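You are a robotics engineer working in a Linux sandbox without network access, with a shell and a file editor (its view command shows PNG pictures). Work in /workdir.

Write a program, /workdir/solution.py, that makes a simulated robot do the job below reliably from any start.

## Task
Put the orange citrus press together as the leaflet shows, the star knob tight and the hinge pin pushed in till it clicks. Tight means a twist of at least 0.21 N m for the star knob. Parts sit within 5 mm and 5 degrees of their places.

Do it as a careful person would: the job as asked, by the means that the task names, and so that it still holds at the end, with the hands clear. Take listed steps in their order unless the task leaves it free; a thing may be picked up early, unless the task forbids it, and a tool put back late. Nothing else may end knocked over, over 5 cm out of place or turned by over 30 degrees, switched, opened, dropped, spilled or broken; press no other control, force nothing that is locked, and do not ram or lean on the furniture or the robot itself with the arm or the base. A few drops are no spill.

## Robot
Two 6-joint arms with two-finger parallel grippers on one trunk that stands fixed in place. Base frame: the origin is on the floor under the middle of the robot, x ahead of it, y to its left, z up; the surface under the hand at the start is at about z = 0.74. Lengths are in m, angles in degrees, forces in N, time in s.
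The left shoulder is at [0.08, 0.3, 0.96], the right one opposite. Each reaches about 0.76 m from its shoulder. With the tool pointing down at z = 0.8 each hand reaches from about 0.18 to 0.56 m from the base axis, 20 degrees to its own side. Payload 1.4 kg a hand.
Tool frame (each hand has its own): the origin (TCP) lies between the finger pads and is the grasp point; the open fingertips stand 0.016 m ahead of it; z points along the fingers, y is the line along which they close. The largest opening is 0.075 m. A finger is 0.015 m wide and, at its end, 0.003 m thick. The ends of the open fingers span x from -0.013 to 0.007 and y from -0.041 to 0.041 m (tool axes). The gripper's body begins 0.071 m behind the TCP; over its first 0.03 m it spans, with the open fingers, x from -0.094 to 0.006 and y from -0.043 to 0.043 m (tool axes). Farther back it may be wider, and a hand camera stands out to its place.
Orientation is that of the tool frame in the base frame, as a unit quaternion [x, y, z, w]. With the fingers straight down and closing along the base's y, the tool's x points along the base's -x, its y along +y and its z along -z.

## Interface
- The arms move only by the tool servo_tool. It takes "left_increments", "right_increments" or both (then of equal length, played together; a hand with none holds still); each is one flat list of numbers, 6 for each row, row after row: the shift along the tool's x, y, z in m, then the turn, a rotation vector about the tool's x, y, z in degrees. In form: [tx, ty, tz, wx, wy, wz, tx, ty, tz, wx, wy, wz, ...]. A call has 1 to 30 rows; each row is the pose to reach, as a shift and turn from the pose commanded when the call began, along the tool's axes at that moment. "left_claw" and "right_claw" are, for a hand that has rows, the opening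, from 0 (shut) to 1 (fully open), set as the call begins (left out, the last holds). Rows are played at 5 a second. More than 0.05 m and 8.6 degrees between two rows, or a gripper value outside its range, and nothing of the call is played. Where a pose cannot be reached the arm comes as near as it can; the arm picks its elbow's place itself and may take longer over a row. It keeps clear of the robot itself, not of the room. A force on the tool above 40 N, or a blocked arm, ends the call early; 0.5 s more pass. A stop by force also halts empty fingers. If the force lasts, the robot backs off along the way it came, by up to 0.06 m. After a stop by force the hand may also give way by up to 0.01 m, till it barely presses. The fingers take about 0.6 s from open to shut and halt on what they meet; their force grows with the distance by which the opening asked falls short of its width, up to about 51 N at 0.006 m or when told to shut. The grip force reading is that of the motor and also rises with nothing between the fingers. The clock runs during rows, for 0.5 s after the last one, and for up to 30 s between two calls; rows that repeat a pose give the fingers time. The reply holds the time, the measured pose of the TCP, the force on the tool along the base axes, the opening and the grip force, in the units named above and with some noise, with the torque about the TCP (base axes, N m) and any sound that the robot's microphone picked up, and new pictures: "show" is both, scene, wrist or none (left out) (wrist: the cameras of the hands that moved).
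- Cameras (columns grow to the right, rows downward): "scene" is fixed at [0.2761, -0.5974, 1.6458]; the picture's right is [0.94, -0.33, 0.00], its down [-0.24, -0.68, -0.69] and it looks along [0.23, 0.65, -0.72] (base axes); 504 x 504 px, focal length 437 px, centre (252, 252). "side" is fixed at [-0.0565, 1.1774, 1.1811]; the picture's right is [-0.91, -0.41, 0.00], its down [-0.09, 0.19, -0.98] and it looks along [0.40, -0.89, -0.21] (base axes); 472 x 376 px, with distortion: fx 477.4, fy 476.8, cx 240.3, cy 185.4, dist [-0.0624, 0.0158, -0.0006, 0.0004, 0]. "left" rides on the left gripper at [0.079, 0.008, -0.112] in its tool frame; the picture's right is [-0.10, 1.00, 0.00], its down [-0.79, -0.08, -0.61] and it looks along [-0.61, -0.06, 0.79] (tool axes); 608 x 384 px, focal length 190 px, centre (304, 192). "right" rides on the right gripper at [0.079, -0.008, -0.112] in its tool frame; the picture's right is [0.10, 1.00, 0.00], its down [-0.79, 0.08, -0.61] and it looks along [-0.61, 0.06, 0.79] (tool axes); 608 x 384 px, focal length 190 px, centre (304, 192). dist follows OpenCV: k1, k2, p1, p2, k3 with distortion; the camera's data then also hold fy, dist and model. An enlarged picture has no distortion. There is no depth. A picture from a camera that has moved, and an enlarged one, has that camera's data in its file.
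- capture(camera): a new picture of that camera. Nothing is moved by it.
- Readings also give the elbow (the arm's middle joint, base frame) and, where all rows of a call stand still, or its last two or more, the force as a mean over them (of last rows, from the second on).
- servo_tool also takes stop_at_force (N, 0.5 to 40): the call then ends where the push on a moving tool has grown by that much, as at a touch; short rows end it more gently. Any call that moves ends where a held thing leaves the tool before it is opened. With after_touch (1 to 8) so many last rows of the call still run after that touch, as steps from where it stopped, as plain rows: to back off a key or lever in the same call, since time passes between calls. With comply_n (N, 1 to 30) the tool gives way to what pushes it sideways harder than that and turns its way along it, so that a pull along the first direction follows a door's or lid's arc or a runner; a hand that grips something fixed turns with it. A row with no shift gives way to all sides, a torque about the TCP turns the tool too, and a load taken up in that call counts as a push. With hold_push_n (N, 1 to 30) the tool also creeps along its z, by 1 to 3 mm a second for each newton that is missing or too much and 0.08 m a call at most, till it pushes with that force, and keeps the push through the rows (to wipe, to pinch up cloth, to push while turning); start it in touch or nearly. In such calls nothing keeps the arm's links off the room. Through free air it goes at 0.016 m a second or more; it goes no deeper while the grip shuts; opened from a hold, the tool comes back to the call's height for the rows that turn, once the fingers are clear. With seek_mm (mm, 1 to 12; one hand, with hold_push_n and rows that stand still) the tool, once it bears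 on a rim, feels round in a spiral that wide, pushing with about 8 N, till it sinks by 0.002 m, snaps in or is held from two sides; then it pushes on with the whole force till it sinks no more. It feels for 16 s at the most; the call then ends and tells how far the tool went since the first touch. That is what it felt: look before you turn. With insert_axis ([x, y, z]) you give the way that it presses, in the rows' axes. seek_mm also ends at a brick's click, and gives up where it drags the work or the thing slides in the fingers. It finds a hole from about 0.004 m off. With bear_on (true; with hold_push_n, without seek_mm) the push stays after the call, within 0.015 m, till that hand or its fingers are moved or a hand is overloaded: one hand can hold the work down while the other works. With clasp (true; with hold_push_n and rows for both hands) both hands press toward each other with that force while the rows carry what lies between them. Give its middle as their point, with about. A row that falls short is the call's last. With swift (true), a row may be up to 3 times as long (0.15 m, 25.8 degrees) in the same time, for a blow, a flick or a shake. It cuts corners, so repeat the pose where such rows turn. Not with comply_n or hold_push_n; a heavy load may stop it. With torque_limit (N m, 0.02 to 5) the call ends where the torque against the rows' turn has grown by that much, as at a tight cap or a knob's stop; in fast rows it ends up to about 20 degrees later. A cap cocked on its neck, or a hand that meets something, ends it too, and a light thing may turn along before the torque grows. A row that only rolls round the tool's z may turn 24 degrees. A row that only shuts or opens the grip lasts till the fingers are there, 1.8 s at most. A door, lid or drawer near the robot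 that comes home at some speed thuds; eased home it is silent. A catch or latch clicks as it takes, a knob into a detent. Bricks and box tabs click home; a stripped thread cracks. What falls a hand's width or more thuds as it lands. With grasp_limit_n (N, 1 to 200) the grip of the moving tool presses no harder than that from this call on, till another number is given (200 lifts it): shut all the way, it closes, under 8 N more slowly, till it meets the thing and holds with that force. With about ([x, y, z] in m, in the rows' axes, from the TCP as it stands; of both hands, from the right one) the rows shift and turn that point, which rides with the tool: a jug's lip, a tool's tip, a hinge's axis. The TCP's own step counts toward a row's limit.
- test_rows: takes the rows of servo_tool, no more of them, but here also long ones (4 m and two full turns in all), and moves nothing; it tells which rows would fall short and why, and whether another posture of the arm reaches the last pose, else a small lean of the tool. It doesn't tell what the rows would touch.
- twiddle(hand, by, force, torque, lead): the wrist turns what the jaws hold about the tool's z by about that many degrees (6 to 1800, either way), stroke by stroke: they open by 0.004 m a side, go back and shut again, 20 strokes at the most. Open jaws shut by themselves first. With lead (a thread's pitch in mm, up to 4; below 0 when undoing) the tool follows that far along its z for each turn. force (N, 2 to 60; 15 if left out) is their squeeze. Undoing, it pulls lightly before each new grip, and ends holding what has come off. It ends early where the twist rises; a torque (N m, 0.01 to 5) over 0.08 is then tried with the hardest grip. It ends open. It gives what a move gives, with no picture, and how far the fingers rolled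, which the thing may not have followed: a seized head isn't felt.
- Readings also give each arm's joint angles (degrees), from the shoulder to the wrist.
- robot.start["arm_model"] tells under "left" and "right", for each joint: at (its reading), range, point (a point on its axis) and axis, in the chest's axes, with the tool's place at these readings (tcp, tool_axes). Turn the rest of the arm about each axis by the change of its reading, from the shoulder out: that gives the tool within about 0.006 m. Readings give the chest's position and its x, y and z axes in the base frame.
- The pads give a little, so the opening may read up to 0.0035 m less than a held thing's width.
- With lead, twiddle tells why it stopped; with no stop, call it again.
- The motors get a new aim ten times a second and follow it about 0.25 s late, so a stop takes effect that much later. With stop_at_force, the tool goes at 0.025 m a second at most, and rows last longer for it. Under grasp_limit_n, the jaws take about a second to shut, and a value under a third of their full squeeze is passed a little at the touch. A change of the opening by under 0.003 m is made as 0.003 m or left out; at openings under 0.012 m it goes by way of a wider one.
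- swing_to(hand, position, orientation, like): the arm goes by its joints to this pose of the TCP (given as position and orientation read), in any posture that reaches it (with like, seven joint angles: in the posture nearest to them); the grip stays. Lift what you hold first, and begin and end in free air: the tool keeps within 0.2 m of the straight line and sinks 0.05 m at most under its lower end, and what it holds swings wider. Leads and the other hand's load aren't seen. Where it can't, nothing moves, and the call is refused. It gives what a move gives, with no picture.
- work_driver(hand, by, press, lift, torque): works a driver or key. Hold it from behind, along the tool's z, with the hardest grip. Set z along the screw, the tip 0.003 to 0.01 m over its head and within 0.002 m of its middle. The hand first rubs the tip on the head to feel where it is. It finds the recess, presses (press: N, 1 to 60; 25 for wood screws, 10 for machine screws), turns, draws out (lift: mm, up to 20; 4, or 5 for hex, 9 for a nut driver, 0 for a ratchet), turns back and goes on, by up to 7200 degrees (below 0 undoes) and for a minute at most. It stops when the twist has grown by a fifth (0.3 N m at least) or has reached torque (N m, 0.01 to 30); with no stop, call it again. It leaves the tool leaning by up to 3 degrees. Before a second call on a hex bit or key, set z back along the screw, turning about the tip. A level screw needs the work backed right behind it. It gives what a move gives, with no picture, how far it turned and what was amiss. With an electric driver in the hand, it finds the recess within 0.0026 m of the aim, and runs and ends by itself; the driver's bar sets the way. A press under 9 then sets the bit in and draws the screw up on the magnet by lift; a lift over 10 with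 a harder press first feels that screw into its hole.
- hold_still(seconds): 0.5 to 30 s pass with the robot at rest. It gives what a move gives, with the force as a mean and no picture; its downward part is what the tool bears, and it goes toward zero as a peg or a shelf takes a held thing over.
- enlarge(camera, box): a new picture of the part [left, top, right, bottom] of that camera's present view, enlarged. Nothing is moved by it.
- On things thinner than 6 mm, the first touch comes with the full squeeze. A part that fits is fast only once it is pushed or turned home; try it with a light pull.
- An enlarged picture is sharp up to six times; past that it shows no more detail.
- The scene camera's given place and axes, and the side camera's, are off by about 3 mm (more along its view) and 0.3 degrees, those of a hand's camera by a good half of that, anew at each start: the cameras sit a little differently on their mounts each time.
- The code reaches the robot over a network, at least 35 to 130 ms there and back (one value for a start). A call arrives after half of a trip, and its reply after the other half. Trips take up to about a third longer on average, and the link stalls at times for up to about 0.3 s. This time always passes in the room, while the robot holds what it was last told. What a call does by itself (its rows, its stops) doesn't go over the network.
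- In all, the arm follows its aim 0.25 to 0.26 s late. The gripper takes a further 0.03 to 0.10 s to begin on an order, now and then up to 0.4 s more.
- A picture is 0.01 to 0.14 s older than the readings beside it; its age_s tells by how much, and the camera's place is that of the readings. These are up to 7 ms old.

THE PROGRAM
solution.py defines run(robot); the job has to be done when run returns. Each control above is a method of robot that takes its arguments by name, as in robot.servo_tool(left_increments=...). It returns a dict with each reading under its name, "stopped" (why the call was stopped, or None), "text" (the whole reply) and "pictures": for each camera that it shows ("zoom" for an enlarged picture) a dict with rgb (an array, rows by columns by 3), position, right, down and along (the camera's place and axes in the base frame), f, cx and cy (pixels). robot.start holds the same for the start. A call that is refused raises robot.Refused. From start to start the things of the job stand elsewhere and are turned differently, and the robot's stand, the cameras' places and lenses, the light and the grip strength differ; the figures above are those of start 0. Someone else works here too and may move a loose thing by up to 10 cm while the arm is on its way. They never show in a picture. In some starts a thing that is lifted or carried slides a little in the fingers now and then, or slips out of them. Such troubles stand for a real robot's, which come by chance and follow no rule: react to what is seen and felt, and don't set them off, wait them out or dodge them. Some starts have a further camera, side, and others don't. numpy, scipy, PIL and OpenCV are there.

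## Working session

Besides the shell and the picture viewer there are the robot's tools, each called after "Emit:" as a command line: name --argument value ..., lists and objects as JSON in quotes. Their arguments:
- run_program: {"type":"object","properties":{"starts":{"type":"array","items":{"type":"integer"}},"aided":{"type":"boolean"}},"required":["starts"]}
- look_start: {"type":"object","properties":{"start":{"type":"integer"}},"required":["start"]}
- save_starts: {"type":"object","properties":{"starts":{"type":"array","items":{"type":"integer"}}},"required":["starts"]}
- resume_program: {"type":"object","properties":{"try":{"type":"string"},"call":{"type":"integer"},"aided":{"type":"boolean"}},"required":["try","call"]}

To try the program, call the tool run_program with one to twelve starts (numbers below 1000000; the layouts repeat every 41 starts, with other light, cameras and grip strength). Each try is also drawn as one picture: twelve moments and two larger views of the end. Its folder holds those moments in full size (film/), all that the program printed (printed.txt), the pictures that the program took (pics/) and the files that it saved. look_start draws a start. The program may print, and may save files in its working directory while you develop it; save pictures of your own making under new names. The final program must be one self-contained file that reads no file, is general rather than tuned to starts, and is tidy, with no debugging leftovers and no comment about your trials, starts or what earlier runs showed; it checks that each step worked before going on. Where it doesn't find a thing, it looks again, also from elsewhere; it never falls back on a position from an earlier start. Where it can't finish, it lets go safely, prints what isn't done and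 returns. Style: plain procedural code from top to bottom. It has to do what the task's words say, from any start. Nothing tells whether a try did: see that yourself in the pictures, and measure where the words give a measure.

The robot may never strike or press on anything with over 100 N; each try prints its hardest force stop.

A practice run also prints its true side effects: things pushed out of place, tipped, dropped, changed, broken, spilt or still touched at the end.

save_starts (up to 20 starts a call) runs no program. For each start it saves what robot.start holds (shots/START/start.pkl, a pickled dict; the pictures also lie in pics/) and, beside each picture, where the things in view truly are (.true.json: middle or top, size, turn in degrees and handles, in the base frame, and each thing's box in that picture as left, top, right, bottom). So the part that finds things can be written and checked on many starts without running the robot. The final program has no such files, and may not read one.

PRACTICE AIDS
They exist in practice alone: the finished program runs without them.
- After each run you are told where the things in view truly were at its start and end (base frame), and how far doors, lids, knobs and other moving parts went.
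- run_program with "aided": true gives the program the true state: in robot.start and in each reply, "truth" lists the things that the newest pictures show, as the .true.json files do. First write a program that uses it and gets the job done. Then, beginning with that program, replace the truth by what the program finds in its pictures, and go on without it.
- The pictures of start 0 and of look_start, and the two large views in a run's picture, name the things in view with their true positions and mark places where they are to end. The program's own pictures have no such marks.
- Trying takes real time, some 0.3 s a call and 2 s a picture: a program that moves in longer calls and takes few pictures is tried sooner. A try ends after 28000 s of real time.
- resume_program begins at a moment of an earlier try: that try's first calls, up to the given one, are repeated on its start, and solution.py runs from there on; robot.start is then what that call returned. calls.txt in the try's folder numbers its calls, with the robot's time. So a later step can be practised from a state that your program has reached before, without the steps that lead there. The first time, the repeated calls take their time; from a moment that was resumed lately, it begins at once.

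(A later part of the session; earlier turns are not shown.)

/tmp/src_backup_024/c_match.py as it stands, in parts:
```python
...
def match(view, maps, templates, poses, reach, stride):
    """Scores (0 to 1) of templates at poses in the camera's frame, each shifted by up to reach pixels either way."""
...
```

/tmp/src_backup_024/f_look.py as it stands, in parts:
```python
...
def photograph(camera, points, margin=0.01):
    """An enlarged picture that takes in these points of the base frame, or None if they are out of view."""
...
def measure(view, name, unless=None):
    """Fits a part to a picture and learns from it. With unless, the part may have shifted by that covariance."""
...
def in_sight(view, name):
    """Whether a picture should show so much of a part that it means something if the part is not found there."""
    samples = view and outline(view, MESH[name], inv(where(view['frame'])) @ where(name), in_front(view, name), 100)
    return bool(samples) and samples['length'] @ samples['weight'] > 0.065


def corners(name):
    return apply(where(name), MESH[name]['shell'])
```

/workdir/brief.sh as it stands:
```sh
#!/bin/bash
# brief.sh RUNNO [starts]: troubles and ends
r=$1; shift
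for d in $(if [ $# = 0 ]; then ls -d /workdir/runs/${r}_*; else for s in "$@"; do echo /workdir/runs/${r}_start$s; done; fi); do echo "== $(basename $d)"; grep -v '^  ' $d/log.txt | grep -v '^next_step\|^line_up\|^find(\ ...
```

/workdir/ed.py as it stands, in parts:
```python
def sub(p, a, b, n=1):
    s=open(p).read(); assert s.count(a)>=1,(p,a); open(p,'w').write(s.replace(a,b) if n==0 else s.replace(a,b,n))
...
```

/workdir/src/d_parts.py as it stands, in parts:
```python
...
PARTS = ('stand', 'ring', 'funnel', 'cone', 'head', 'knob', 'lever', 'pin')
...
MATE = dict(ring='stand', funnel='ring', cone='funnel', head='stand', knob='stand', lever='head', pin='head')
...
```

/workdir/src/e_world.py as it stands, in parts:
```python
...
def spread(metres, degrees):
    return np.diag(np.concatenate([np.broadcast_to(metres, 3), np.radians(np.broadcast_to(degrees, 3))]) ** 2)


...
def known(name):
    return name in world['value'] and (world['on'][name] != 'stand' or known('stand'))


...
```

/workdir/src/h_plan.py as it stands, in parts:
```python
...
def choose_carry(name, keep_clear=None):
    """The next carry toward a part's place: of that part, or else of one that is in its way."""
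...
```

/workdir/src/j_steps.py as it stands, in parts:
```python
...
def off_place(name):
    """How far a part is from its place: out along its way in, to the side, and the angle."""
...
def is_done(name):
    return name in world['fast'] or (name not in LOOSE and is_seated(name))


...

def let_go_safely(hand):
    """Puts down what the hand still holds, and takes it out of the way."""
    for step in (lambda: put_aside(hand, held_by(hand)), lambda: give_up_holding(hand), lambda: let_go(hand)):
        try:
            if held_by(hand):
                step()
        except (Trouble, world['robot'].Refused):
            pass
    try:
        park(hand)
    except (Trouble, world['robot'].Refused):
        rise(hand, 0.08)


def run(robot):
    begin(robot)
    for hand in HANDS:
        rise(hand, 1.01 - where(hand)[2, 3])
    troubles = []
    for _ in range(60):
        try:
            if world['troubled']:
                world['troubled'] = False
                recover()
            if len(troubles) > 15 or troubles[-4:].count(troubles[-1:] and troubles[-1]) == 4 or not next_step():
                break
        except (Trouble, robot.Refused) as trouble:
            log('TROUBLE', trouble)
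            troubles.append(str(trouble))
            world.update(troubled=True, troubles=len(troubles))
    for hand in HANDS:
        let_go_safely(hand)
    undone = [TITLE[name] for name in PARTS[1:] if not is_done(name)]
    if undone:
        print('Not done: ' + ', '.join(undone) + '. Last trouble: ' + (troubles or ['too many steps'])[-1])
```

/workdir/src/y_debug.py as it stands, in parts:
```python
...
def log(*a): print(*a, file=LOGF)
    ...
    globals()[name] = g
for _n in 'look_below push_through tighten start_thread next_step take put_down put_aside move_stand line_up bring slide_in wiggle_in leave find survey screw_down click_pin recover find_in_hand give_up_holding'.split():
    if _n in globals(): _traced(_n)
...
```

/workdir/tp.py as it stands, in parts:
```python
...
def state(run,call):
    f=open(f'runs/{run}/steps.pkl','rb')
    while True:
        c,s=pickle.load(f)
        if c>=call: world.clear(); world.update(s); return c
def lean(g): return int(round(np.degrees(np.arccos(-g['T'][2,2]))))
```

```bash
cd /workdir && python3 - <<'E'
from ed import sub, between
J='src/j_steps.py'
sub(J, '''def let_go_safely(hand):''', '''def sits_right(name):
    """Whether a part is in its place, as far as a last look from the scene camera shows."""
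    if not (known(name) and known(MATE[name])):
        return False
    view = photograph('scene', corners(name), 0.02)
    measure(view, MATE[name])
    if not measure(view, name, spread(0.002, 3)) and in_sight(view, name):
        return False
    out, aside, angle = off_place(name)
    return np.hypot(out, aside) < 0.005 and angle < 5


def let_go_safely(hand):''')
sub(J, "for name in PARTS[1:] if not is_done(name)]\n    if undone:", "for name in PARTS[1:] if not (is_done(name) and sits_right(name))]\n    if undone:")
sub(J, "troubles[-4:].count(troubles[-1:] and troubles[-1]) == 4", "troubles[-5:] == 5 * (troubles[-1:] or [''])")
E
sed -i 's/look_below push_through tighten/look_below sits_right push_through tighten/' src/y_debug.py
cat > t23.py <<'E'
from tp import *
state('025_start23',190)
t=time.time(); w=choose_carry('knob'); print(w['hand'],lean(w['grasp']),w['cost'],time.time()-t)
E
python3 t23.py & ./mk.sh y_debug.py && timeout 300 python3 fake.py 10 2>&1 | tail -3; wait; grep -A4 sits_right /tmp/fk/log.txt | grep -v "^  m" | head -30
```

```text
2465 ../solution.py
right 120 23.709236114120344 21.334392547607422
  m307 #345 s pin~ ok sc0.80 ev30 su0 co1.00 len300 d[0. 0. 0.][0. 0. 0.] 0.0s
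    learn m306 err [ -9.1 249.4 174.3] off 0.0 0.0 0.0
END calls 345 sim 433s fast ['knob', 'pin'] real 38s cpu 39s fitted ['ring', 'funnel', 'cone', 'head', 'knob', 'lever', 'pin']
sits_right(ring) #338
    learn m287 err [-121.3  -41.6    0. ] 
--
sits_right(funnel) #339
    learn m290 err [-78.3 221.4 103. ] off 0.0 0.0 0.0
--
sits_right(cone) #340
    learn m293 err [-220.1  410.4   82. ] off 0.0 0.0 0.0
--
sits_right(head) #341
    learn m296 err [-121.3  -41.6    0. ] 
--
sits_right(knob) #342
    learn m299 err [-121.3  -41.6    0. ] 
--
sits_right(lever) #343
    learn m302 err [-24.1 168.4 163. ] off 0.0 0.0 0.0
--
sits_right(pin) #344
    learn m305 err [-24.1 168.4 163. ] off 0.0 0.0 0.0
```

Emit:
run_program --starts '[41,45,47,50,54,56,58,59,60,61,64,44]' --aided true

```text
start 41: the program ran to its end; ended at 784 s after 553 calls; force stops 0; side effects: none; picture: runs/026_start41/film.png
truly, at the start (base frame, m): citrus press stand middle [0.523, 0.338, 0.85], turned -175.0 degrees; ring arm middle [0.522, 0.082, 0.767], turned -82.0 degrees; juice funnel middle [0.667, -0.148, 0.774], turned 104.0 degrees; reamer cone middle [0.514, -0.128, 0.769], turned 106.0 degrees; fork head middle [0.419, 0.129, 0.767], turned -82.0 degrees; press lever middle [0.661, 0.129, 0.786], turned -91.0 degrees; star knob middle [0.338, 0.121, 0.751], turned 66.0 degrees; hinge pin middle [0.427, 0.041, 0.759], turned -82.0 degrees; drying tray middle [0.422, -0.39, 0.756], turned -90.0 degrees; dried pineapple packet middle [0.4, 0.455, 0.753], turned -82.0 degrees; vent cap middle [0.52, -0.225, 0.75], turned -90.0 degrees; dryer lid middle [0.418, -0.66, 0.758], turned -90.0 degrees; candied ginger tin middle [0.51, 0.458, 0.753], turned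 -105.0 degrees; filler cap middle [0.38, 0.54, 0.749], turned -90.0 degrees; drying tray middle [0.617, -0.39, 0.756], turned -90.0 degrees; chard marker middle [0.465, 0.575, 0.775], turned -90.0 degrees
truly, at the end (base frame, m): citrus press stand middle [0.406, 0.286, 0.85], turned 0.0 degrees; ring arm middle [0.407, 0.286, 0.87], turned 0.0 degrees; juice funnel middle [0.434, 0.287, 0.857], turned -168.0 degrees; reamer cone middle [0.436, 0.286, 0.887], turned 135.0 degrees; fork head middle [0.361, 0.286, 0.93], turned 0.0 degrees; press lever middle [0.468, 0.286, 0.906], turned -1.0 degrees; star knob middle [0.348, 0.286, 0.959], turned -143.0 degrees; hinge pin middle [0.378, 0.279, 0.933], turned 0.0 degrees

start 45: the program ran to its end; ended at 802 s after 487 calls; force stops 0; side effects: none; picture: runs/026_start45/film.png
truly, at the start (base frame, m): citrus press stand middle [0.552, 0.111, 0.85], turned 21.0 degrees; ring arm middle [0.475, -0.119, 0.767], turned -89.0 degrees; juice funnel middle [0.624, -0.351, 0.774], turned -40.0 degrees; reamer cone middle [0.472, -0.325, 0.769], turned 85.0 degrees; fork head middle [0.38, -0.059, 0.767], turned -89.0 degrees; press lever middle [0.607, -0.126, 0.786], turned -100.0 degrees; star knob middle [0.367, -0.282, 0.76], turned -69.0 degrees; hinge pin middle [0.376, -0.147, 0.759], turned -89.0 degrees; parts board middle [0.491, -0.19, 0.744], turned -89.0 degrees; dried pineapple packet middle [0.4, 0.255, 0.753], turned -82.0 degrees; vent cap middle [0.52, -0.425, 0.75], turned -90.0 degrees; filler cap middle [0.38, 0.34, 0.749], turned -90.0 degrees; candied ginger tin middle [0.51, 0.258, 0.753], turned -105.0 degrees; chard marker middle [0.465, 0.375, 0.775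], turned -90.0 degrees; level float middle [0.375, 0.415, 0.781], turned -90.0 degrees
truly, at the end (base frame, m): citrus press stand middle [0.398, 0.112, 0.85], turned 0.0 degrees; ring arm middle [0.399, 0.113, 0.87], turned 0.0 degrees; juice funnel middle [0.425, 0.113, 0.857], turned 20.0 degrees; reamer cone middle [0.427, 0.115, 0.887], turned -150.0 degrees; fork head middle [0.353, 0.112, 0.93], turned 0.0 degrees; press lever middle [0.46, 0.112, 0.906], turned 0.0 degrees; star knob middle [0.34, 0.112, 0.959], turned -47.0 degrees; hinge pin middle [0.37, 0.105, 0.933], turned 0.0 degrees

start 47: the program ran to its end; ended at 722 s after 512 calls; force stops 0; side effects: none; picture: runs/026_start47/film.png
truly, at the start (base frame, m): citrus press stand middle [0.455, 0.22, 0.85], turned -174.0 degrees; ring arm middle [0.433, 0.025, 0.767], turned -91.0 degrees; juice funnel middle [0.57, -0.179, 0.774], turned 178.0 degrees; reamer cone middle [0.446, -0.179, 0.769], turned -66.0 degrees; fork head middle [0.339, 0.088, 0.767], turned -91.0 degrees; press lever middle [0.548, 0.007, 0.786], turned -91.0 degrees; star knob middle [0.322, -0.136, 0.76], turned -107.0 degrees; hinge pin middle [0.333, 0.0, 0.759], turned -91.0 degrees; parts board middle [0.447, -0.047, 0.744], turned -91.0 degrees; dried pineapple packet middle [0.35, 0.405, 0.753], turned -82.0 degrees; vent cap middle [0.47, -0.275, 0.75], turned -90.0 degrees; candied ginger tin middle [0.46, 0.408, 0.753], turned -105.0 degrees; filler cap middle [0.33, 0.49, 0.749], turned -90.0 degrees; berry bar middle [0.565, 0.4, 0.75], turned -96.0 degrees; chard marker middle [0.415, 0.525, 0.775], turned -90.0 degrees; kale marker middle [0.465, 0.525, 0.775],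 turned -90.0 degrees
truly, at the end (base frame, m): citrus press stand middle [0.361, 0.251, 0.85], turned 0.0 degrees; ring arm middle [0.362, 0.251, 0.87], turned 0.0 degrees; juice funnel middle [0.388, 0.251, 0.857], turned -136.0 degrees; reamer cone middle [0.39, 0.25, 0.887], turned 46.0 degrees; fork head middle [0.315, 0.251, 0.93], turned 0.0 degrees; press lever middle [0.423, 0.248, 0.906], turned -1.0 degrees; star knob middle [0.303, 0.251, 0.959], turned -69.0 degrees; hinge pin middle [0.333, 0.243, 0.933], turned 0.0 degrees
Not done: lever. Last trouble: too many steps

start 50: the program ran to its end; ended at 746 s after 463 calls; force stops 0; side effects: none; picture: runs/026_start50/film.png
truly, at the start (base frame, m): citrus press stand middle [0.321, 0.112, 0.85], turned 14.0 degrees; ring arm middle [0.326, -0.102, 0.767], turned -88.0 degrees; juice funnel middle [0.471, -0.318, 0.774], turned -170.0 degrees; reamer cone middle [0.279, -0.309, 0.769], turned 105.0 degrees; fork head middle [0.229, -0.044, 0.767], turned -88.0 degrees; press lever middle [0.441, -0.115, 0.786], turned -88.0 degrees; star knob middle [0.215, -0.219, 0.76], turned -112.0 degrees; hinge pin middle [0.227, -0.132, 0.759], turned -88.0 degrees; parts board middle [0.343, -0.173, 0.744], turned -88.0 degrees; dried pineapple packet middle [0.25, 0.255, 0.753], turned -82.0 degrees; vent cap middle [0.37, -0.425, 0.75], turned -90.0 degrees; candied ginger tin middle [0.36, 0.258, 0.753], turned -105.0 degrees; berry bar middle [0.465, 0.25, 0.75], turned -96.0 degrees; filler cap middle [0.23, 0.34, 0.749], turned -90.0 degrees; chard marker middle [0.315, 0.375, 0.775], turned -90.0 degrees; lamp post middle [0.481, 0.348, 0.835], turned -90.0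 degrees
truly, at the end (base frame, m): citrus press stand middle [0.321, 0.112, 0.85], turned 14.0 degrees; ring arm middle [0.322, 0.112, 0.87], turned 14.0 degrees; juice funnel middle [0.347, 0.117, 0.857], turned -104.0 degrees; reamer cone middle [0.348, 0.118, 0.887], turned 89.0 degrees; fork head middle [0.277, 0.101, 0.93], turned 14.0 degrees; press lever middle [0.381, 0.127, 0.906], turned 14.0 degrees; star knob middle [0.265, 0.098, 0.959], turned -47.0 degrees; hinge pin middle [0.296, 0.098, 0.933], turned 13.0 degrees; level float middle [0.225, 0.415, 0.781], turned -90.0 degrees; filler cap middle [0.23, 0.34, 0.749], turned -90.0 degrees; drying tray middle [0.272, -0.59, 0.756], turned -90.0 degrees; garden deck middle [0.245, 0.65, 0.751], turned -90.0 degrees; chard marker middle [0.315, 0.375, 0.775], turned -90.0 degrees; dried pineapple packet middle [0.25, 0.255, 0.753], turned -82.0 degrees

start 54: the program ran to its end; ended at 768 s after 517 calls; force stops 0; side effects: none; picture: runs/026_start54/film.png
truly, at the start (base frame, m): citrus press stand middle [0.47, 0.166, 0.85], turned -17.0 degrees; ring arm middle [0.426, -0.053, 0.767], turned -93.0 degrees; juice funnel middle [0.608, -0.286, 0.769], turned -167.0 degrees; reamer cone middle [0.461, -0.279, 0.769], turned 170.0 degrees; fork head middle [0.335, 0.013, 0.767], turned -93.0 degrees; press lever middle [0.588, -0.08, 0.786], turned -66.0 degrees; star knob middle [0.308, -0.271, 0.76], turned 115.0 degrees; hinge pin middle [0.325, -0.074, 0.759], turned -93.0 degrees; dried pineapple packet middle [0.35, 0.305, 0.753], turned -82.0 degrees; parts board middle [0.438, -0.125, 0.744], turned -93.0 degrees; candied ginger tin middle [0.46,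 0.308, 0.753], turned -105.0 degrees; filler cap middle [0.33, 0.39, 0.749], turned -90.0 degrees; berry bar middle [0.565, 0.3, 0.75], turned -96.0 degrees; chard marker middle [0.415, 0.425, 0.775], turned -90.0 degrees; kale marker middle [0.465, 0.425, 0.775], turned -90.0 degrees; lamp post middle [0.581, 0.398, 0.835], turned -90.0 degrees
truly, at the end (base frame, m): citrus press stand middle [0.361, 0.175, 0.85], turned 0.0 degrees; ring arm middle [0.362, 0.175, 0.87], turned 0.0 degrees; juice funnel middle [0.389, 0.175, 0.857], turned -80.0 degrees; reamer cone middle [0.391, 0.176, 0.887], turned -91.0 degrees; fork head middle [0.316, 0.176, 0.93], turned 0.0 degrees; press lever middle [0.423, 0.175, 0.906], turned 0.0 degrees; star knob middle [0.303, 0.176, 0.959], turned -148.0 degrees; hinge pin middle [0.334, 0.168, 0.933], turned 0.0 degrees; level float middle [0.325, 0.465, 0.781], turned -90.0 degrees; filler cap middle [0.33, 0.39, 0.749], turned -90.0 degrees

start 56: the program ran to its end; ended at 1051 s after 757 calls; force stops 0; side effects: none; picture: runs/026_start56/film.png
truly, at the start (base frame, m): citrus press stand middle [0.457, 0.265, 0.85], turned -100.0 degrees; ring arm middle [0.395, 0.031, 0.767], turned -90.0 degrees; juice funnel middle [0.538, -0.246, 0.769], turned -132.0 degrees; reamer cone middle [0.38, -0.13, 0.769], turned -90.0 degrees; fork head middle [0.3, 0.093, 0.767], turned -90.0 degrees; press lever middle [0.549, 0.015, 0.786], turned -106.0 degrees; star knob middle [0.294, -0.129, 0.76], turned -111.0 degrees; hinge pin middle [0.295, 0.005, 0.759], turned -90.0 degrees; dried pineapple packet middle [0.3, 0.405, 0.753], turned -82.0 degrees; candied ginger tin middle [0.41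, 0.408, 0.753], turned -105.0 degrees; parts board middle [0.41, -0.04, 0.744], turned -90.0 degrees; berry bar middle [0.515, 0.4, 0.75], turned -96.0 degrees; filler cap middle [0.28, 0.49, 0.749], turned -90.0 degrees; chard marker middle [0.365, 0.525, 0.775], turned -90.0 degrees; lamp post middle [0.531, 0.498, 0.835], turned -90.0 degrees; kale marker middle [0.415, 0.525, 0.775], turned -90.0 degrees
truly, at the end (base frame, m): citrus press stand middle [0.358, 0.252, 0.85], turned -2.0 degrees; ring arm middle [0.358, 0.252, 0.87], turned -2.0 degrees; juice funnel middle [0.385, 0.251, 0.857], turned -150.0 degrees; reamer cone middle [0.387, 0.25, 0.887], turned -107.0 degrees; fork head middle [0.312, 0.253, 0.93], turned -2.0 degrees; press lever middle [0.419, 0.246, 0.906], turned -5.0 degrees; star knob middle [0.3, 0.254, 0.959], turned -85.0 degrees; hinge pin middle [0.33, 0.245, 0.933], turned -2.0 degrees; filler cap middle [0.28, 0.49, 0.749], turned -90.0 degrees; level float middle [0.275, 0.565, 0.781], turned -90.0 degrees; dried pineapple packet middle [0.3, 0.405, 0.753], turned -82.0 degrees; drying tray middle [0.322, -0.44, 0.756], turned -90.0 degrees

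start 58: the program ran to its end; ended at 729 s after 530 calls; force stops 0; side effects: none; picture: runs/026_start58/film.png
truly, at the start (base frame, m): citrus press stand middle [0.442, 0.313, 0.85], turned 166.0 degrees; ring arm middle [0.358, 0.101, 0.767], turned -88.0 degrees; juice funnel middle [0.535, -0.177, 0.769], turned 39.0 degrees; reamer cone middle [0.295, -0.146, 0.769], turned 130.0 degrees; fork head middle [0.261, 0.159, 0.767], turned -88.0 degrees; press lever middle [0.479, 0.034, 0.786], turned -85.0 degrees; star knob middle [0.406, -0.059, 0.76], turned 176.0 degrees; hinge pin middle [0.259, 0.072, 0.759], turned -88.0 degrees; drying tray middle [0.322, -0.39, 0.756], turned -90.0 degrees; vent cap middle [0.42, -0.225, 0.75], turned -90.0 degrees; drying tray middle [0.517, -0.39, 0.756], turned -90.0 degrees; dryer lid middle [0.318, -0.66, 0.758], turned -90.0 degrees; parts board middle [0.375, 0.031, 0.744], turned -88.0 degrees; dried pineapple packet middle [0.3, 0.455, 0.753], turned -82.0 degrees; fruit dryer base middle [0.511, -0.66, 0.771], turned -90.0 degrees; candied ginger tin middle [0.41, 0.458, 0.753], turned -105.0 degrees
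truly, at the end (base frame, m): citrus press stand middle [0.355, 0.32, 0.85], turned -4.0 degrees; ring arm middle [0.356, 0.32, 0.87], turned -4.0 degrees; juice funnel middle [0.382, 0.317, 0.857], turned 130.0 degrees; reamer cone middle [0.382, 0.315, 0.887], turned 173.0 degrees; fork head middle [0.31, 0.323, 0.93], turned -4.0 degrees; press lever middle [0.416, 0.31, 0.906], turned -8.0 degrees; star knob middle [0.298, 0.324, 0.959], turned 63.0 degrees; hinge pin middle [0.327, 0.314, 0.933], turned -5.0 degrees; filler cap middle [0.28, 0.54, 0.749], turned -90.0 degrees; dried pineapple packet middle [0.3, 0.455, 0.753], turned -82.0 degrees; level float middle [0.275, 0.615, 0.781], turned -90.0 degrees
Not done: reamer cone. Last trouble: too many steps

start 59: the program ran to its end; ended at 647 s after 444 calls; force stops 0; side effects: none; picture: runs/026_start59/film.png
truly, at the start (base frame, m): citrus press stand middle [0.455, 0.212, 0.85], turned 106.0 degrees; ring arm middle [0.427, -0.029, 0.767], turned -89.0 degrees; juice funnel middle [0.495, -0.231, 0.774], turned 108.0 degrees; reamer cone middle [0.356, -0.227, 0.769], turned -13.0 degrees; fork head middle [0.332, 0.031, 0.767], turned -89.0 degrees; press lever middle [0.543, -0.043, 0.786], turned -89.0 degrees; star knob middle [0.302, -0.123, 0.76], turned 103.0 degrees; hinge pin middle [0.328, -0.057, 0.759], turned -89.0 degrees; parts board middle [0.443, -0.1, 0.744], turned -89.0 degrees; dried pineapple packet middle [0.3, 0.355, 0.753], turned -82.0 degrees; vent cap middle [0.42, -0.325, 0.75], turned -90.0 degrees; candied ginger tin middle [0.41, 0.358, 0.753], turned -105.0 degrees; filler cap middle [0.28, 0.44, 0.749], turned -90.0 degrees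; berry bar middle [0.515, 0.35, 0.75], turned -96.0 degrees; chard marker middle [0.365, 0.475, 0.775], turned -90.0 degrees; kale marker middle [0.415, 0.475, 0.775], turned -90.0 degrees
truly, at the end (base frame, m): citrus press stand middle [0.349, 0.195, 0.85], turned 0.0 degrees; ring arm middle [0.35, 0.195, 0.87], turned 0.0 degrees; juice funnel middle [0.377, 0.195, 0.857], turned 173.0 degrees; reamer cone middle [0.379, 0.195, 0.887], turned 31.0 degrees; fork head middle [0.304, 0.195, 0.93], turned 0.0 degrees; press lever middle [0.41, 0.194, 0.906], turned 0.0 degrees; star knob middle [0.291, 0.195, 0.959], turned -21.0 degrees; hinge pin middle [0.321, 0.188, 0.933], turned 0.0 degrees; level float middle [0.275, 0.515, 0.781], turned -90.0 degrees; filler cap middle [0.28, 0.44, 0.749], turned -90.0 degrees; dried pineapple packet middle [0.3, 0.355, 0.753], turned -82.0 degrees
Not done: lever. Last trouble: too many steps

start 60: the program ran to its end; ended at 751 s after 500 calls; force stops 0; side effects: none; picture: runs/026_start60/film.png
truly, at the start (base frame, m): citrus press stand middle [0.424, 0.31, 0.85], turned 28.0 degrees; ring arm middle [0.431, 0.074, 0.767], turned -87.0 degrees; juice funnel middle [0.613, -0.19, 0.769], turned 13.0 degrees; reamer cone middle [0.364, -0.152, 0.769], turned -81.0 degrees; fork head middle [0.333, 0.131, 0.767], turned -87.0 degrees; press lever middle [0.547, 0.064, 0.786], turned -87.0 degrees; star knob middle [0.5, -0.159, 0.76], turned -106.0 degrees; hinge pin middle [0.333, 0.044, 0.759], turned -87.0 degrees; drying tray middle [0.372, -0.39, 0.756], turned -90.0 degrees; dryer lid middle [0.368, -0.66, 0.758], turned -90.0 degrees; dried pineapple packet middle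 [0.35, 0.455, 0.753], turned -82.0 degrees; vent cap middle [0.47, -0.225, 0.75], turned -90.0 degrees; drying tray middle [0.567, -0.39, 0.756], turned -90.0 degrees; candied ginger tin middle [0.46, 0.458, 0.753], turned -105.0 degrees; parts board middle [0.45, 0.004, 0.744], turned -87.0 degrees; filler cap middle [0.33, 0.54, 0.749], turned -90.0 degrees
truly, at the end (base frame, m): citrus press stand middle [0.35, 0.304, 0.85], turned -1.0 degrees; ring arm middle [0.351, 0.304, 0.87], turned -1.0 degrees; juice funnel middle [0.377, 0.304, 0.857], turned 45.0 degrees; reamer cone middle [0.379, 0.303, 0.887], turned -61.0 degrees; fork head middle [0.305, 0.305, 0.93], turned -1.0 degrees; press lever middle [0.411, 0.299, 0.906], turned -3.0 degrees; star knob middle [0.292, 0.305, 0.959], turned 171.0 degrees; hinge pin middle [0.322, 0.297, 0.933], turned -1.0 degrees

start 61: the program ran to its end; ended at 720 s after 496 calls; force stops 0; side effects: none; picture: runs/026_start61/film.png
truly, at the start (base frame, m): citrus press stand middle [0.467, 0.223, 0.85], turned -87.0 degrees; ring arm middle [0.502, -0.017, 0.767], turned -96.0 degrees; juice funnel middle [0.646, -0.202, 0.774], turned 170.0 degrees; reamer cone middle [0.454, -0.204, 0.769], turned 82.0 degrees; fork head middle [0.414, 0.055, 0.767], turned -96.0 degrees; press lever middle [0.651, 0.073, 0.786], turned 86.0 degrees; star knob middle [0.357, -0.182, 0.76], turned 87.0 degrees; hinge pin middle [0.4, -0.032, 0.759], turned -96.0 degrees; drying tray middle [0.422, -0.49, 0.756], turned -90.0 degrees; vent cap middle [0.52, -0.325, 0.75], turned -90.0 degrees; dried pineapple packet middle [0.4, 0.355, 0.753], turned -82.0 degrees; parts board middle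 [0.509, -0.089, 0.744], turned -96.0 degrees; dryer lid middle [0.418, -0.76, 0.758], turned -90.0 degrees; drying tray middle [0.617, -0.49, 0.756], turned -90.0 degrees; filler cap middle [0.38, 0.44, 0.749], turned -90.0 degrees
truly, at the end (base frame, m): citrus press stand middle [0.402, 0.217, 0.85], turned -1.0 degrees; ring arm middle [0.403, 0.217, 0.87], turned -1.0 degrees; juice funnel middle [0.429, 0.217, 0.857], turned -147.0 degrees; reamer cone middle [0.43, 0.218, 0.887], turned 180.0 degrees; fork head middle [0.356, 0.218, 0.93], turned -1.0 degrees; press lever middle [0.464, 0.217, 0.906], turned 0.0 degrees; star knob middle [0.344, 0.218, 0.959], turned -12.0 degrees; hinge pin middle [0.374, 0.21, 0.933], turned -1.0 degrees

start 64: the program ran to its end; ended at 413 s after 243 calls; force stops 0; side effects: none; picture: runs/026_start64/film.png
truly, at the start (base frame, m): citrus press stand middle [0.397, 0.166, 0.85], turned -88.0 degrees; ring arm middle [0.336, -0.063, 0.767], turned -91.0 degrees; juice funnel middle [0.47, -0.256, 0.774], turned 115.0 degrees; reamer cone middle [0.238, -0.292, 0.769], turned -79.0 degrees; fork head middle [0.242, -0.001, 0.767], turned -91.0 degrees; press lever middle [0.483, -0.065, 0.786], turned -90.0 degrees; star knob middle [0.17, -0.174, 0.754], turned 95.0 degrees; hinge pin middle [0.236, -0.088, 0.759], turned -91.0 degrees; parts board middle [0.35, -0.134, 0.744], turned -91.0 degrees; dried pineapple packet middle [0.25, 0.305, 0.753], turned -82.0 degrees; vent cap middle [0.37, -0.375, 0.75], turned -90.0 degrees; candied ginger tin middle [0.36, 0.308, 0.753], turned -105.0 degrees; berry bar middle [0.465, 0.3, 0.75], turned -96.0 degrees; filler cap middle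 [0.23, 0.39, 0.749], turned -90.0 degrees; chard marker middle [0.315, 0.425, 0.775], turned -90.0 degrees; lamp post middle [0.481, 0.398, 0.835], turned -90.0 degrees
truly, at the end (base frame, m): citrus press stand middle [0.352, 0.162, 0.85], turned 1.0 degrees; ring arm middle [0.353, 0.162, 0.87], turned 1.0 degrees; juice funnel middle [0.379, 0.161, 0.857], turned 179.0 degrees; reamer cone middle [0.381, 0.161, 0.887], turned 0.0 degrees; fork head middle [0.306, 0.162, 0.93], turned 0.0 degrees; press lever middle [0.483, -0.065, 0.786], turned -90.0 degrees; star knob middle [0.17, -0.174, 0.754], turned 95.0 degrees; hinge pin middle [0.236, -0.088, 0.759], turned -91.0 degrees; level float middle [0.225, 0.465, 0.781], turned -90.0 degrees; filler cap middle [0.23, 0.39, 0.749], turned -90.0 degrees; drying tray middle [0.272, -0.54, 0.756], turned -90.0 degrees; dried pineapple packet middle [0.25, 0.305, 0.753], turned -82.0 degrees; chard marker middle [0.315, 0.425, 0.775], turned -90.0 degrees; garden deck middle [0.245, 0.7, 0.751], turned -90.0 degrees
Not done: star knob, lever, hinge pin. Last trouble: the star knob is not where it was

start 44: the program ran to its end; ended at 895 s after 551 calls; force stops 0; side effects: none; picture: runs/026_start44/film.png
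truly, at the start (base frame, m): citrus press stand middle [0.462, 0.109, 0.85], turned 40.0 degrees; ring arm middle [0.495, -0.119, 0.767], turned -90.0 degrees; juice funnel middle [0.647, -0.316, 0.774], turned 83.0 degrees; reamer cone middle [0.464, -0.33, 0.769], turned -17.0 degrees; fork head middle [0.4, -0.057, 0.767], turned -90.0 degrees; press lever middle [0.61, -0.135, 0.786], turned -90.0 degrees; star knob middle [0.454, -0.236, 0.76], turned -32.0 degrees; hinge pin middle [0.395, -0.145, 0.759], turned -90.0 degrees; parts board middle [0.51, -0.19, 0.744], turned -90.0 degrees; dried pineapple packet middle [0.4, 0.255, 0.753], turned -82.0 degrees; vent cap middle [0.52, -0.425, 0.75], turned -90.0 degrees; filler cap middle [0.38, 0.34, 0.749], turned -90.0 degrees; candied ginger tin middle [0.51, 0.258, 0.753], turned -105.0 degrees; chard marker middle [0.465, 0.375, 0.775], turned -90.0 degrees; level float middle [0.375, 0.415, 0.781], turned -90.0 degrees; kale marker middle [0.515, 0.375, 0.775], turned -90.0 degrees
truly, at the end (base frame, m): citrus press stand middle [0.393, 0.106, 0.85], turned -1.0 degrees; ring arm middle [0.393, 0.106, 0.87], turned -1.0 degrees; juice funnel middle [0.42, 0.106, 0.857], turned 152.0 degrees; reamer cone middle [0.422, 0.107, 0.887], turned 43.0 degrees; fork head middle [0.347, 0.107, 0.93], turned -1.0 degrees; press lever middle [0.454, 0.104, 0.906], turned -2.0 degrees; star knob middle [0.335, 0.106, 0.959], turned -91.0 degrees; hinge pin middle [0.365, 0.099, 0.933], turned -1.0 degrees
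```

```bash
cd /workdir && sed -i 's/\^next_step\\|/^next_step\\|^sits_right\\|/' brief.sh && ./brief.sh 026; grep -h "tap\|squeeze" runs/026_*/log.txt | sed 's/^ *//; s/\(\.[0-9]\)[0-9]\{6,\}/\1/' | tr '\n' ';'; for s in 47 58 59 56 60; do echo; echo == $s; awk '/^sits_right/{p=1} p' runs/026_start$s/log.txt | grep "learn\| NO\|^sits" | sed 's/  */ /g; s/ d\[.*//; s/learn m[0-9]* //; s/sits_right//' | tr '\n' '|' | cut -c1-1200; done
```

```text
== 026_start41
(l stand 40)24 (l stand 0)68 (l stand 10)95 (l ring 30)123 (r funnel 55)148 !!funnel lost look_below(right)164 (r funnel 55)176 put_aside(r funnel)189 v189 (l funnel 30)198 ~ (l cone 40)237 (l head 10)262 v274 (l head 30)282 (l knob 0)314 ~ screw_down(left)344 tight419 (l lever 60)431 v439 (l lever 20)448 ~ (l pin 0)475 v485 (l pin 10)494 push_through(l pin)512 click_pin()527 END calls 553 sim 780s fast ['knob', 'pin'] real 1822s cpu 98s fitted ['ring', 'funnel', 'cone', 'head', 'knob', 'lever', 'pin'] 

== 026_start44
(l stand 20)30 (l ring 45)60 v70 (r ring 30)79 (r funnel 45)115 ~ ~ (r cone 35)174 (r head 0)202 v214 (l head 30)223 (r knob 0)256 v270 !!right arm was stopped on its way look_below(right)273 (l knob 0)275 ~ screw_down(left)300 tight381 (r lever 45)392 v402 (r lever 15)410 v420 (l lever 20)429 ~ (r pin 0)463 v473 (l pin 0)482 push_through(l pin)510 click_pin()526 END calls 551 sim 891s fast ['knob', 'pin'] real 1968s cpu 117s fitted ['ring', 'funnel', 'cone', 'head', 'knob', 'lever', 'pin'] 

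== 026_start45
(l stand 30)24 (l ring 30)62 (r funnel 40)99 ~ ~ ~ (r cone 40)171 (l head 0)191 (r knob 0)218 v228 (l knob 0)236 ~ screw_down(left)262 tight341 (r lever 45)353 v364 (l lever 20)373 ~ (r pin 0)409 v420 (l pin 0)428 push_through(l pin)451 click_pin()461 END calls 487 sim 799s fast ['knob', 'pin'] real 1669s cpu 93s fitted ['ring', 'funnel', 'cone', 'head', 'knob', 'lever', 'pin'] 

== 026_start47
(l stand 30)27 (l stand 0)64 (l ring 4)102 (r funnel 55)133 ~ ~ ~ ~ (l cone 40)211 (l head 0)237 (l knob 0)265 ~ screw_down(left)289 tight369 (l lever 50)381 v392 (l lever 20)400 ~ (l pin 0)432 v440 (l pin 10)448 push_through(l pin)470 click_pin()485 END calls 512 sim 719s fast ['knob', 'pin'] real 1669s cpu 82s fitted ['ring', 'funnel', 'cone', 'head', 'knob', 'lever', 'pin'] 

== 026_start50
(l ring 4)20 (r funnel 30)52 ~ (r cone 25)87 (l head 0)116 (r knob 0)150 v160 (l knob 0)169 ~ screw_down(left)195 tight270 (l lever 20)281 !!lever is not in the fingers as it was look_below(left)294 (r lever 15)300 v314 (l lever 10)323 ~ ~ ~ ~ (r pin 0)387 v397 (l pin 0)405 push_through(l pin)427 click_pin()437 END calls 463 sim 744s fast ['knob', 'pin'] real 1607s cpu 91s fitted ['ring', 'funnel', 'cone', 'head', 'knob', 'lever', 'pin'] 

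== 026_start54
(l stand 10)26 (l ring 30)62 (r funnel 65)97 ~ ~ ~ (r cone 40)170 (l head 0)197 (r knob 0)231 v242 (l knob 0)251 ~ screw_down(left)273 tight354 (l lever 50)366 v375 (l lever 20)384 ~ ~ (r pin 0)434 v445 (l pin 10)454 push_through(l pin)483 click_pin()491 END calls 517 sim 765s fast ['knob', 'pin'] real 1698s cpu 93s fitted ['ring', 'funnel', 'cone', 'head', 'knob', 'lever', 'pin'] 

== 026_start56
(l stand 0)20 (l ring 4)64 (r funnel 55)97 ~ ~ ~ ~ !!funnel does not go in find_in_hand(r funnel)220 ~ ~ ~ ~ !!funnel does not go in find_in_hand(r funnel)327 put_aside(r funnel)328 v328 (l funnel 45)337 !!funnel lost look_below(left)353 (l funnel 40)363 ~ (l cone 30)395 (l head 10)423 (l knob 0)454 ~ screw_down(left)483 tight561 (r lever 45)572 v586 (l lever 20)595 ~ ~ (r pin 0)644 v654 (l pin 10)663 push_through(l pin)688 (l pin 0)704 push_through(l pin)721 click_pin()730 END calls 757 sim 1047s fast ['knob', 'pin'] real 2366s cpu 121s fitted ['ring', 'funnel', 'cone', 'head', 'knob', 'lever', 'pin'] 

== 026_start58
(l stand 20)23 (l stand 0)59 (l ring 4)97 (r funnel 65)123 ~ ~ ~ (l cone 25)204 (l head 0)239 (l knob 0)271 ~ screw_down(left)300 tight379 (l lever 20)391 ~ (l pin 0)431 v442 (l pin 0)451 ~ push_through(l pin)482 click_pin()503 END calls 530 sim 726s fast ['knob', 'pin'] real 1662s cpu 74s fitted ['ring', 'funnel', 'cone', 'head', 'knob', 'lever', 'pin'] 

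== 026_start59
(l stand 20)25 (l ring 30)65 (r funnel 40)95 ~ ~ (l cone 40)149 (l head 0)177 (l knob 0)209 ~ screw_down(left)240 tight319 (l lever 50)330 v342 (l lever 20)350 ~ ~ (l pin 10)390 push_through(l pin)409 click_pin()418 END calls 444 sim 645s fast ['knob', 'pin'] real 1483s cpu 75s fitted ['ring', 'funnel', 'cone', 'head', 'knob', 'lever', 'pin'] 

== 026_start60
(l stand 10)22 (l ring 4)48 (r funnel 65)84 ~ ~ ~ (l cone 30)161 (l head 0)189 (r knob 0)225 v237 (l knob 0)246 ~ screw_down(left)279 tight361 (l lever 40)371 v384 (l lever 20)393 ~ (l pin 0)423 v434 (l pin 0)442 push_through(l pin)464 click_pin()474 END calls 500 sim 748s fast ['knob', 'pin'] real 1676s cpu 98s fitted ['ring', 'funnel', 'cone', 'head', 'knob', 'lever', 'pin'] 

== 026_start61
(l stand 10)20 (l ring 30)57 (l ring 20)94 (r funnel 55)107 ~ (r cone 50)156 (r head 30)179 v189 (l head 10)198 (r knob 0)227 v240 (l knob 0)249 ~ screw_down(left)278 tight356 (l lever 45)367 v379 (l lever 20)387 ~ (l pin 0)420 v432 (l pin 10)441 push_through(l pin)461 click_pin()470 END calls 496 sim 716s fast ['knob', 'pin'] real 1681s cpu 93s fitted ['ring', 'funnel', 'cone', 'head', 'knob', 'lever', 'pin'] 

== 026_start64
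(l stand 10)27 (l ring 4)63 (r funnel 35)90 ~ (l cone 40)124 (l head 10)152 (r knob 120)182 !!star knob lost look_below(right)188 (r knob 120)200 !!star knob lost look_below(right)205 (r knob 120)210 !!star knob lost look_below(right)215 (r knob 120)220 !!star knob lost look_below(right)225 (r knob 120)230 !!star knob lost look_below(right)235 END calls 243 sim 411s fast [] real 983s cpu 158s fitted ['ring', 'funnel', 'cone', 'head'] 

tap 21.8;tap 16.0;squeeze 0.0055 0.0507 1;tap 24.1;tap 16.1;squeeze 0.0055 0.0506 1;tap 16.8;squeeze 0.0055 0.0505 1;tap 21.4;tap 17.0;squeeze 0.0055 0.0507 1;tap 16.6;squeeze 0.0055 0.0508 1;tap 15.7;squeeze 0.0055 0.0503 1;tap 20.1;tap 19.6;tap 19.2;tap 17.4;squeeze 0.0055 0.0504 1;tap 22.6;tap 23.5;tap 18.7;squeeze 0.0055 0.0505 1;tap 16.3;squeeze 0.0055 0.0504 1;tap 16.3;squeeze 0.0055 0.0502 1;tap 15.7;squeeze 0.0055 0.0505 1;
== 47
(ring) #505| err [ 5.2 -0.1 -0.4] | err [ 4.6 0.3 -0.3] off 1.4 1.2 1.3|(funnel) #506| err [ 4.6 0.4 -0.3] off 1.4 1.3 1.3| err [ 5.6 0.2 -1.4] off 0.7 1.1 0.1|(cone) #507| err [ 5.6 0.3 -1.3] off 0.7 1.1 0.1| m419 #508 s cone NO sc0.00 ev-0 su0 co0.00 len0| m420 #508 s cone~ NO sc0.00 ev-0 su0 co0.00 len0|(head) #508| err [ 5.3 -0.1 -0.3] | err [ 5.6 -0.7 -0.2] off 0.1 0.1 0.6|(knob) #509| m424 #510 s stand NO sc0.56 ev3 su1 co0.50 len31| err [ 5.5 -0.5 -0.3] off -0.7 0.2 0.4|(lever) #510| err [ 5.7 -0.7 -0.2] off 0.1 0.1 0.6| err [ 4.3 -3.8 1.4] off -0.6 1.7 5.4|(pin) #511| err [ 5.7 -0.7 -0.2] off 0.1 0.1 0.6| err [ 6.3 0.4 -1. ] off 0.1 1.1 0.9|

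== 58
(ring) #523| err [-2.8 5.5 -0.6] | err [-2.7 4.9 -0.9] off 0.5 0.3 1.2|(funnel) #524| err [-2.7 4.8 -0.9] off 0.5 0.3 1.2| err [-2.9 5.1 -2. ] off 0.2 1.5 1.1|(cone) #525| err [-2.9 5. -2. ] off 0.3 1.5 1.0| m438 #526 s cone NO sc0.00 ev-0 su0 co0.58 len0| m439 #526 s cone~ NO sc0.76 ev3 su1 co1.00 len22|(head) #526| err [-2.9 5.2 -0.5] | err [-2.6 2.1 -0.2] off 0.3 2.7 1.6|(knob) #527| m443 #528 s stand NO sc0.40 ev10 su0 co0.35 len117| err [-3.8 5.4 -0.9] off -0.8 0.6 0.9|(lever) #528| err [-2.4 2.1 0.1] off 0.6 2.7 1.6| err [-2.7 5.8 -1.2] off -1.9 3.4 3.5|(pin) #529| err [-2.2 1.2 0.9] off 1.4 3.5 1.6| err [-3.5 6. -1. ] off -3.9 2.8 0.6|

== 59
(ring) #437| err [ 2. -1.2 -0.8] | err [ 0.3 -0.3 -1.8] off 0.5 2.4 2.2|(funnel) #438| err [ 0.3 -0.2 -1.9] off 0.5 2.4 2.3| err [ 0.8 -0.8 -1.9] off 1.9 2.3 1.9|(cone) #439| err [ 0.7 -0.9 -1.8] off 1.9 2.2 1.9| m364 #440 s cone NO sc0.00 ev-0 su0 co0.00 len0| m365 #440 s cone~ NO sc0.00 ev-0 su0 co0.00 len0|(head) #440| m366 #441 s stand NO sc0.64 ev4 su1 co0.00 len44| m367 #441 s head NO sc0.00 ev-0 su0 co0.00 len0| m368 #441 s head~ NO sc0.00 ev-0 su0 co0.00 len0|(knob) #441| m369 #442 s stand NO sc0.00 ev-0 su0 co0.00 len0| m370 #442 s knob NO sc0.00 ev-0 su0 co0.00 len0| m371 #442 s knob~ NO sc0.00 ev-0 su0 co0.00 len0|(lever) #442| m372 #443 s head NO sc0.00 ev-0 su0 co0.00 len0| err [ 3.3 -2.4 -2.4] off -1.5 0.5 5.4|(pin) #443| m375 #444 s head NO sc0.00 ev-0 su0 co0.00 len0| m376 #444 s pin NO sc0.00 ev-0 su0 co0.00 len0| m377 #444 s pin~ NO sc0.00 ev-0 su0 co0.00 len0|

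== 56
(ring) #750| err [-12.1 5.1 0.6] | err [-10.7 4.4 -0.4] off 1.0 1.5 2.3|(funnel) #751| err [-10.5 4.2 0. ] off 1.3 1.7 2.3| err [-10.8 4.3 -0.8] off 1.1 1.7 0.8|(cone) #752| err [-10.9 4.1 -0.9] off 1.0 1.8 0.8| err [-11.9 4.6 -0.1] off 0.3 1.0 2.2|(head) #753| err [-12.4 4.9 0.4] | err [-10.3 4.2 0.1] off -0.3 2.2 1.6|(knob) #754| m646 #755 s stand NO sc0.58 ev7 su0 co0.17 len50| err [-11.6 5.5 0.6] off -0.5 0.2 0.5|(lever) #755| err [-9.9 3.9 0.6] off 0.2 2.6 1.5| err [-10.6 4. -0.8] off -0.6 1.0 3.2|(pin) #756| err [-9.6 3.2 1.1] off 0.7 3.4 1.5| err [-11.9 5.9 -0.7] off -2.1 2.8 1.0|

== 60
(ring) #493| err [ 3.9 -1.7 -0.4] | err [ 4.2 -1.5 -0.6] off 0.6 0.2 0.8|(funnel) #494| err [ 4.2 -1.5 -0.5] off 0.6 0.2 0.8| err [ 4. -0.9 -1.9] off 0.1 0.8 0.7|(cone) #495| err [ 4.1 -0.9 -1.9] off 0.1 0.9 0.7| m383 #496 s cone NO sc0.49 ev1 su2 co0.93 len29| m384 #496 s cone~ NO sc0.00 ev-0 su0 co0.50 len0|(head) #496| err [ 3.9 -1.7 -0.3] | err [ 3.6 -1.7 -0.5] off -0.3 0.4 0.4|(knob) #497| err [ 3.8 -1.9 -0.4] | err [ 4.4 -1.3 -0.8] off -1.2 0.1 0.3|(lever) #498| err [ 3.7 -1.7 -0.5] off -0.3 0.5 0.4| err [ 4.3 -1.9 -0.7] off -0.5 1.1 4.3|(pin) #499| err [ 3.7 -1.8 -0.6] off -0.4 0.5 0.4| err [ 4. -0.8 -0.4] off -0.4 0.6 2.4|
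```

```bash
cd /workdir && cat > an5.py <<'E'
import re,sys,glob,numpy as np
part=sys.argv[1]; mate=sys.argv[2]
for d in sys.argv[3:]:
    L=open(d+'/log.txt').read().split('\n'); fit={}; err={}; out=[]; pend=False
    for l in L:
        m=re.match(r'  m(\d+) #\d+ \w (\w+)',l)
        if m: fit[m[1]]=m[2]
        m=re.match(r'    learn m(\d+) err \[(.*?)\] ?(off (\S+) (\S+) (\S+))?',l)
        if m:
            n=fit[m[1]]; err[n]=np.array(m[2].split(),float)
            if n==part and pend and m[3]: out[-1]+='->%s/%s'%(m[4],m[5]); pend=False
        m=re.match(r'take\((\w+) %s lean(\d+)'%part,l)
        if m: out.append('T%s%s'%(m[1][0],m[2]))
        if re.match(r'wiggle_in\(\w+ %s'%part,l):
            e=err[part]-err[mate]; out.append('[%.1f %.1f %.1f]'%tuple(e)); pend=True
    print(d[5:],' '.join(out))
E
python3 an5.py funnel ring runs/026_* runs/025_*
```

```text
026_start41 Tr55 Tr55 Tl30 [1.2 0.9 -0.6]->4.0/1.3
026_start44 Tr45 [0.1 -1.4 -0.3]->10.6/4.6 [-1.8 0.3 -0.2]->4.5/0.5
026_start45 Tr40 [0.3 0.8 0.4]->9.1/0.8 [-0.5 -0.2 -0.3]->10.0/3.3 [0.3 -1.6 1.1]->6.0/0.8
026_start47 Tr55 [-0.9 0.4 -0.2]->11.3/4.4 [-0.8 0.8 0.0]->9.6/2.9 [1.0 0.0 -0.4]->10.5/5.0 [-0.4 0.8 -0.5]->2.8/1.5
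026_start50 Tr30 [1.7 1.2 -1.0]->4.1/0.4
026_start54 Tr65 [-0.1 0.2 -1.3]->9.9/6.4 [0.2 1.6 -0.7]->9.3/3.7 [-1.5 3.1 -0.7]->4.1/0.9
026_start56 Tr55 [0.4 -0.1 -0.1]->8.8/1.2 [0.5 0.0 0.4]->11.6/5.2 [-0.9 -0.1 -0.5]->11.7/5.7 [-1.1 -0.4 -0.1]->10.8/4.7 [-1.0 -0.3 -0.1]->10.9/4.0 [0.8 -1.6 0.7]->9.8/4.8 [-1.3 0.5 -0.8]->9.3/3.4 [0.1 0.0 -0.9]->10.5/4.5 Tl45 Tl40 [-0.1 -0.9 -0.1]->3.4/0.6
026_start58 Tr65 [0.6 3.6 -1.0]->7.5/4.3 [0.8 3.1 -0.7]->5.4/0.8 [-1.1 2.6 0.0]->1.7/0.8
026_start59 Tr40 [0.0 -0.5 0.7]->10.9/3.2 [-1.2 0.1 -0.8]->3.1/1.9
026_start60 Tr65 [-0.4 1.0 -1.2]->11.0/2.3 [0.9 0.5 0.6]->10.6/3.3 [-0.8 1.4 -0.5]->1.7/1.6
026_start61 Tr55 [-0.7 2.9 -2.1]->3.9/1.3
026_start64 Tr35 [1.6 -0.3 -0.1]->4.6/0.5
025_start11 
025_start12 Tr55 [0.6 -0.4 -0.5]->9.2/1.0 [0.6 -1.0 -0.2]->10.4/4.0 [-2.0 -0.1 0.1]->9.1/4.3 [0.6 -0.1 -0.5]->2.4/1.3
025_start14 Tr45 [0.1 0.1 -0.8]->9.4/2.7 [-1.6 2.3 -0.5]->3.2/1.2
025_start16 Tr55 [-1.8 0.0 -0.5]->10.7/4.7 [0.6 -2.8 -0.8]->6.1/1.2
025_start2 Tr65 [0.5 2.4 -2.2]->10.0/4.4 [-0.3 4.5 -1.6]->7.3/1.8
025_start23 Tr35 [0.4 0.9 -0.3]->4.5/0.7
025_start3 Tr45 Tr50 [-0.3 0.6 -1.3]->6.1/1.5
025_start34 Tr45 [-0.3 -0.3 0.4]->10.4/2.4 [-0.4 -0.3 0.2]->10.6/3.7 [-1.9 -0.3 0.2]->5.1/0.5
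025_start35 Tr55 [0.1 -0.4 -0.6]->11.9/6.0 [-0.6 0.9 0.3]->7.6/0.3
025_start37 Tr45 [-1.2 -0.4 -0.2]->4.6/2.1
025_start5 Tr55 [0.9 -1.3 -1.0]->3.6/1.9
025_start7 Tr40 [-1.1 -0.1 0.2]->8.0/1.4 [-0.7 0.0 0.5]->3.0/2.0
```

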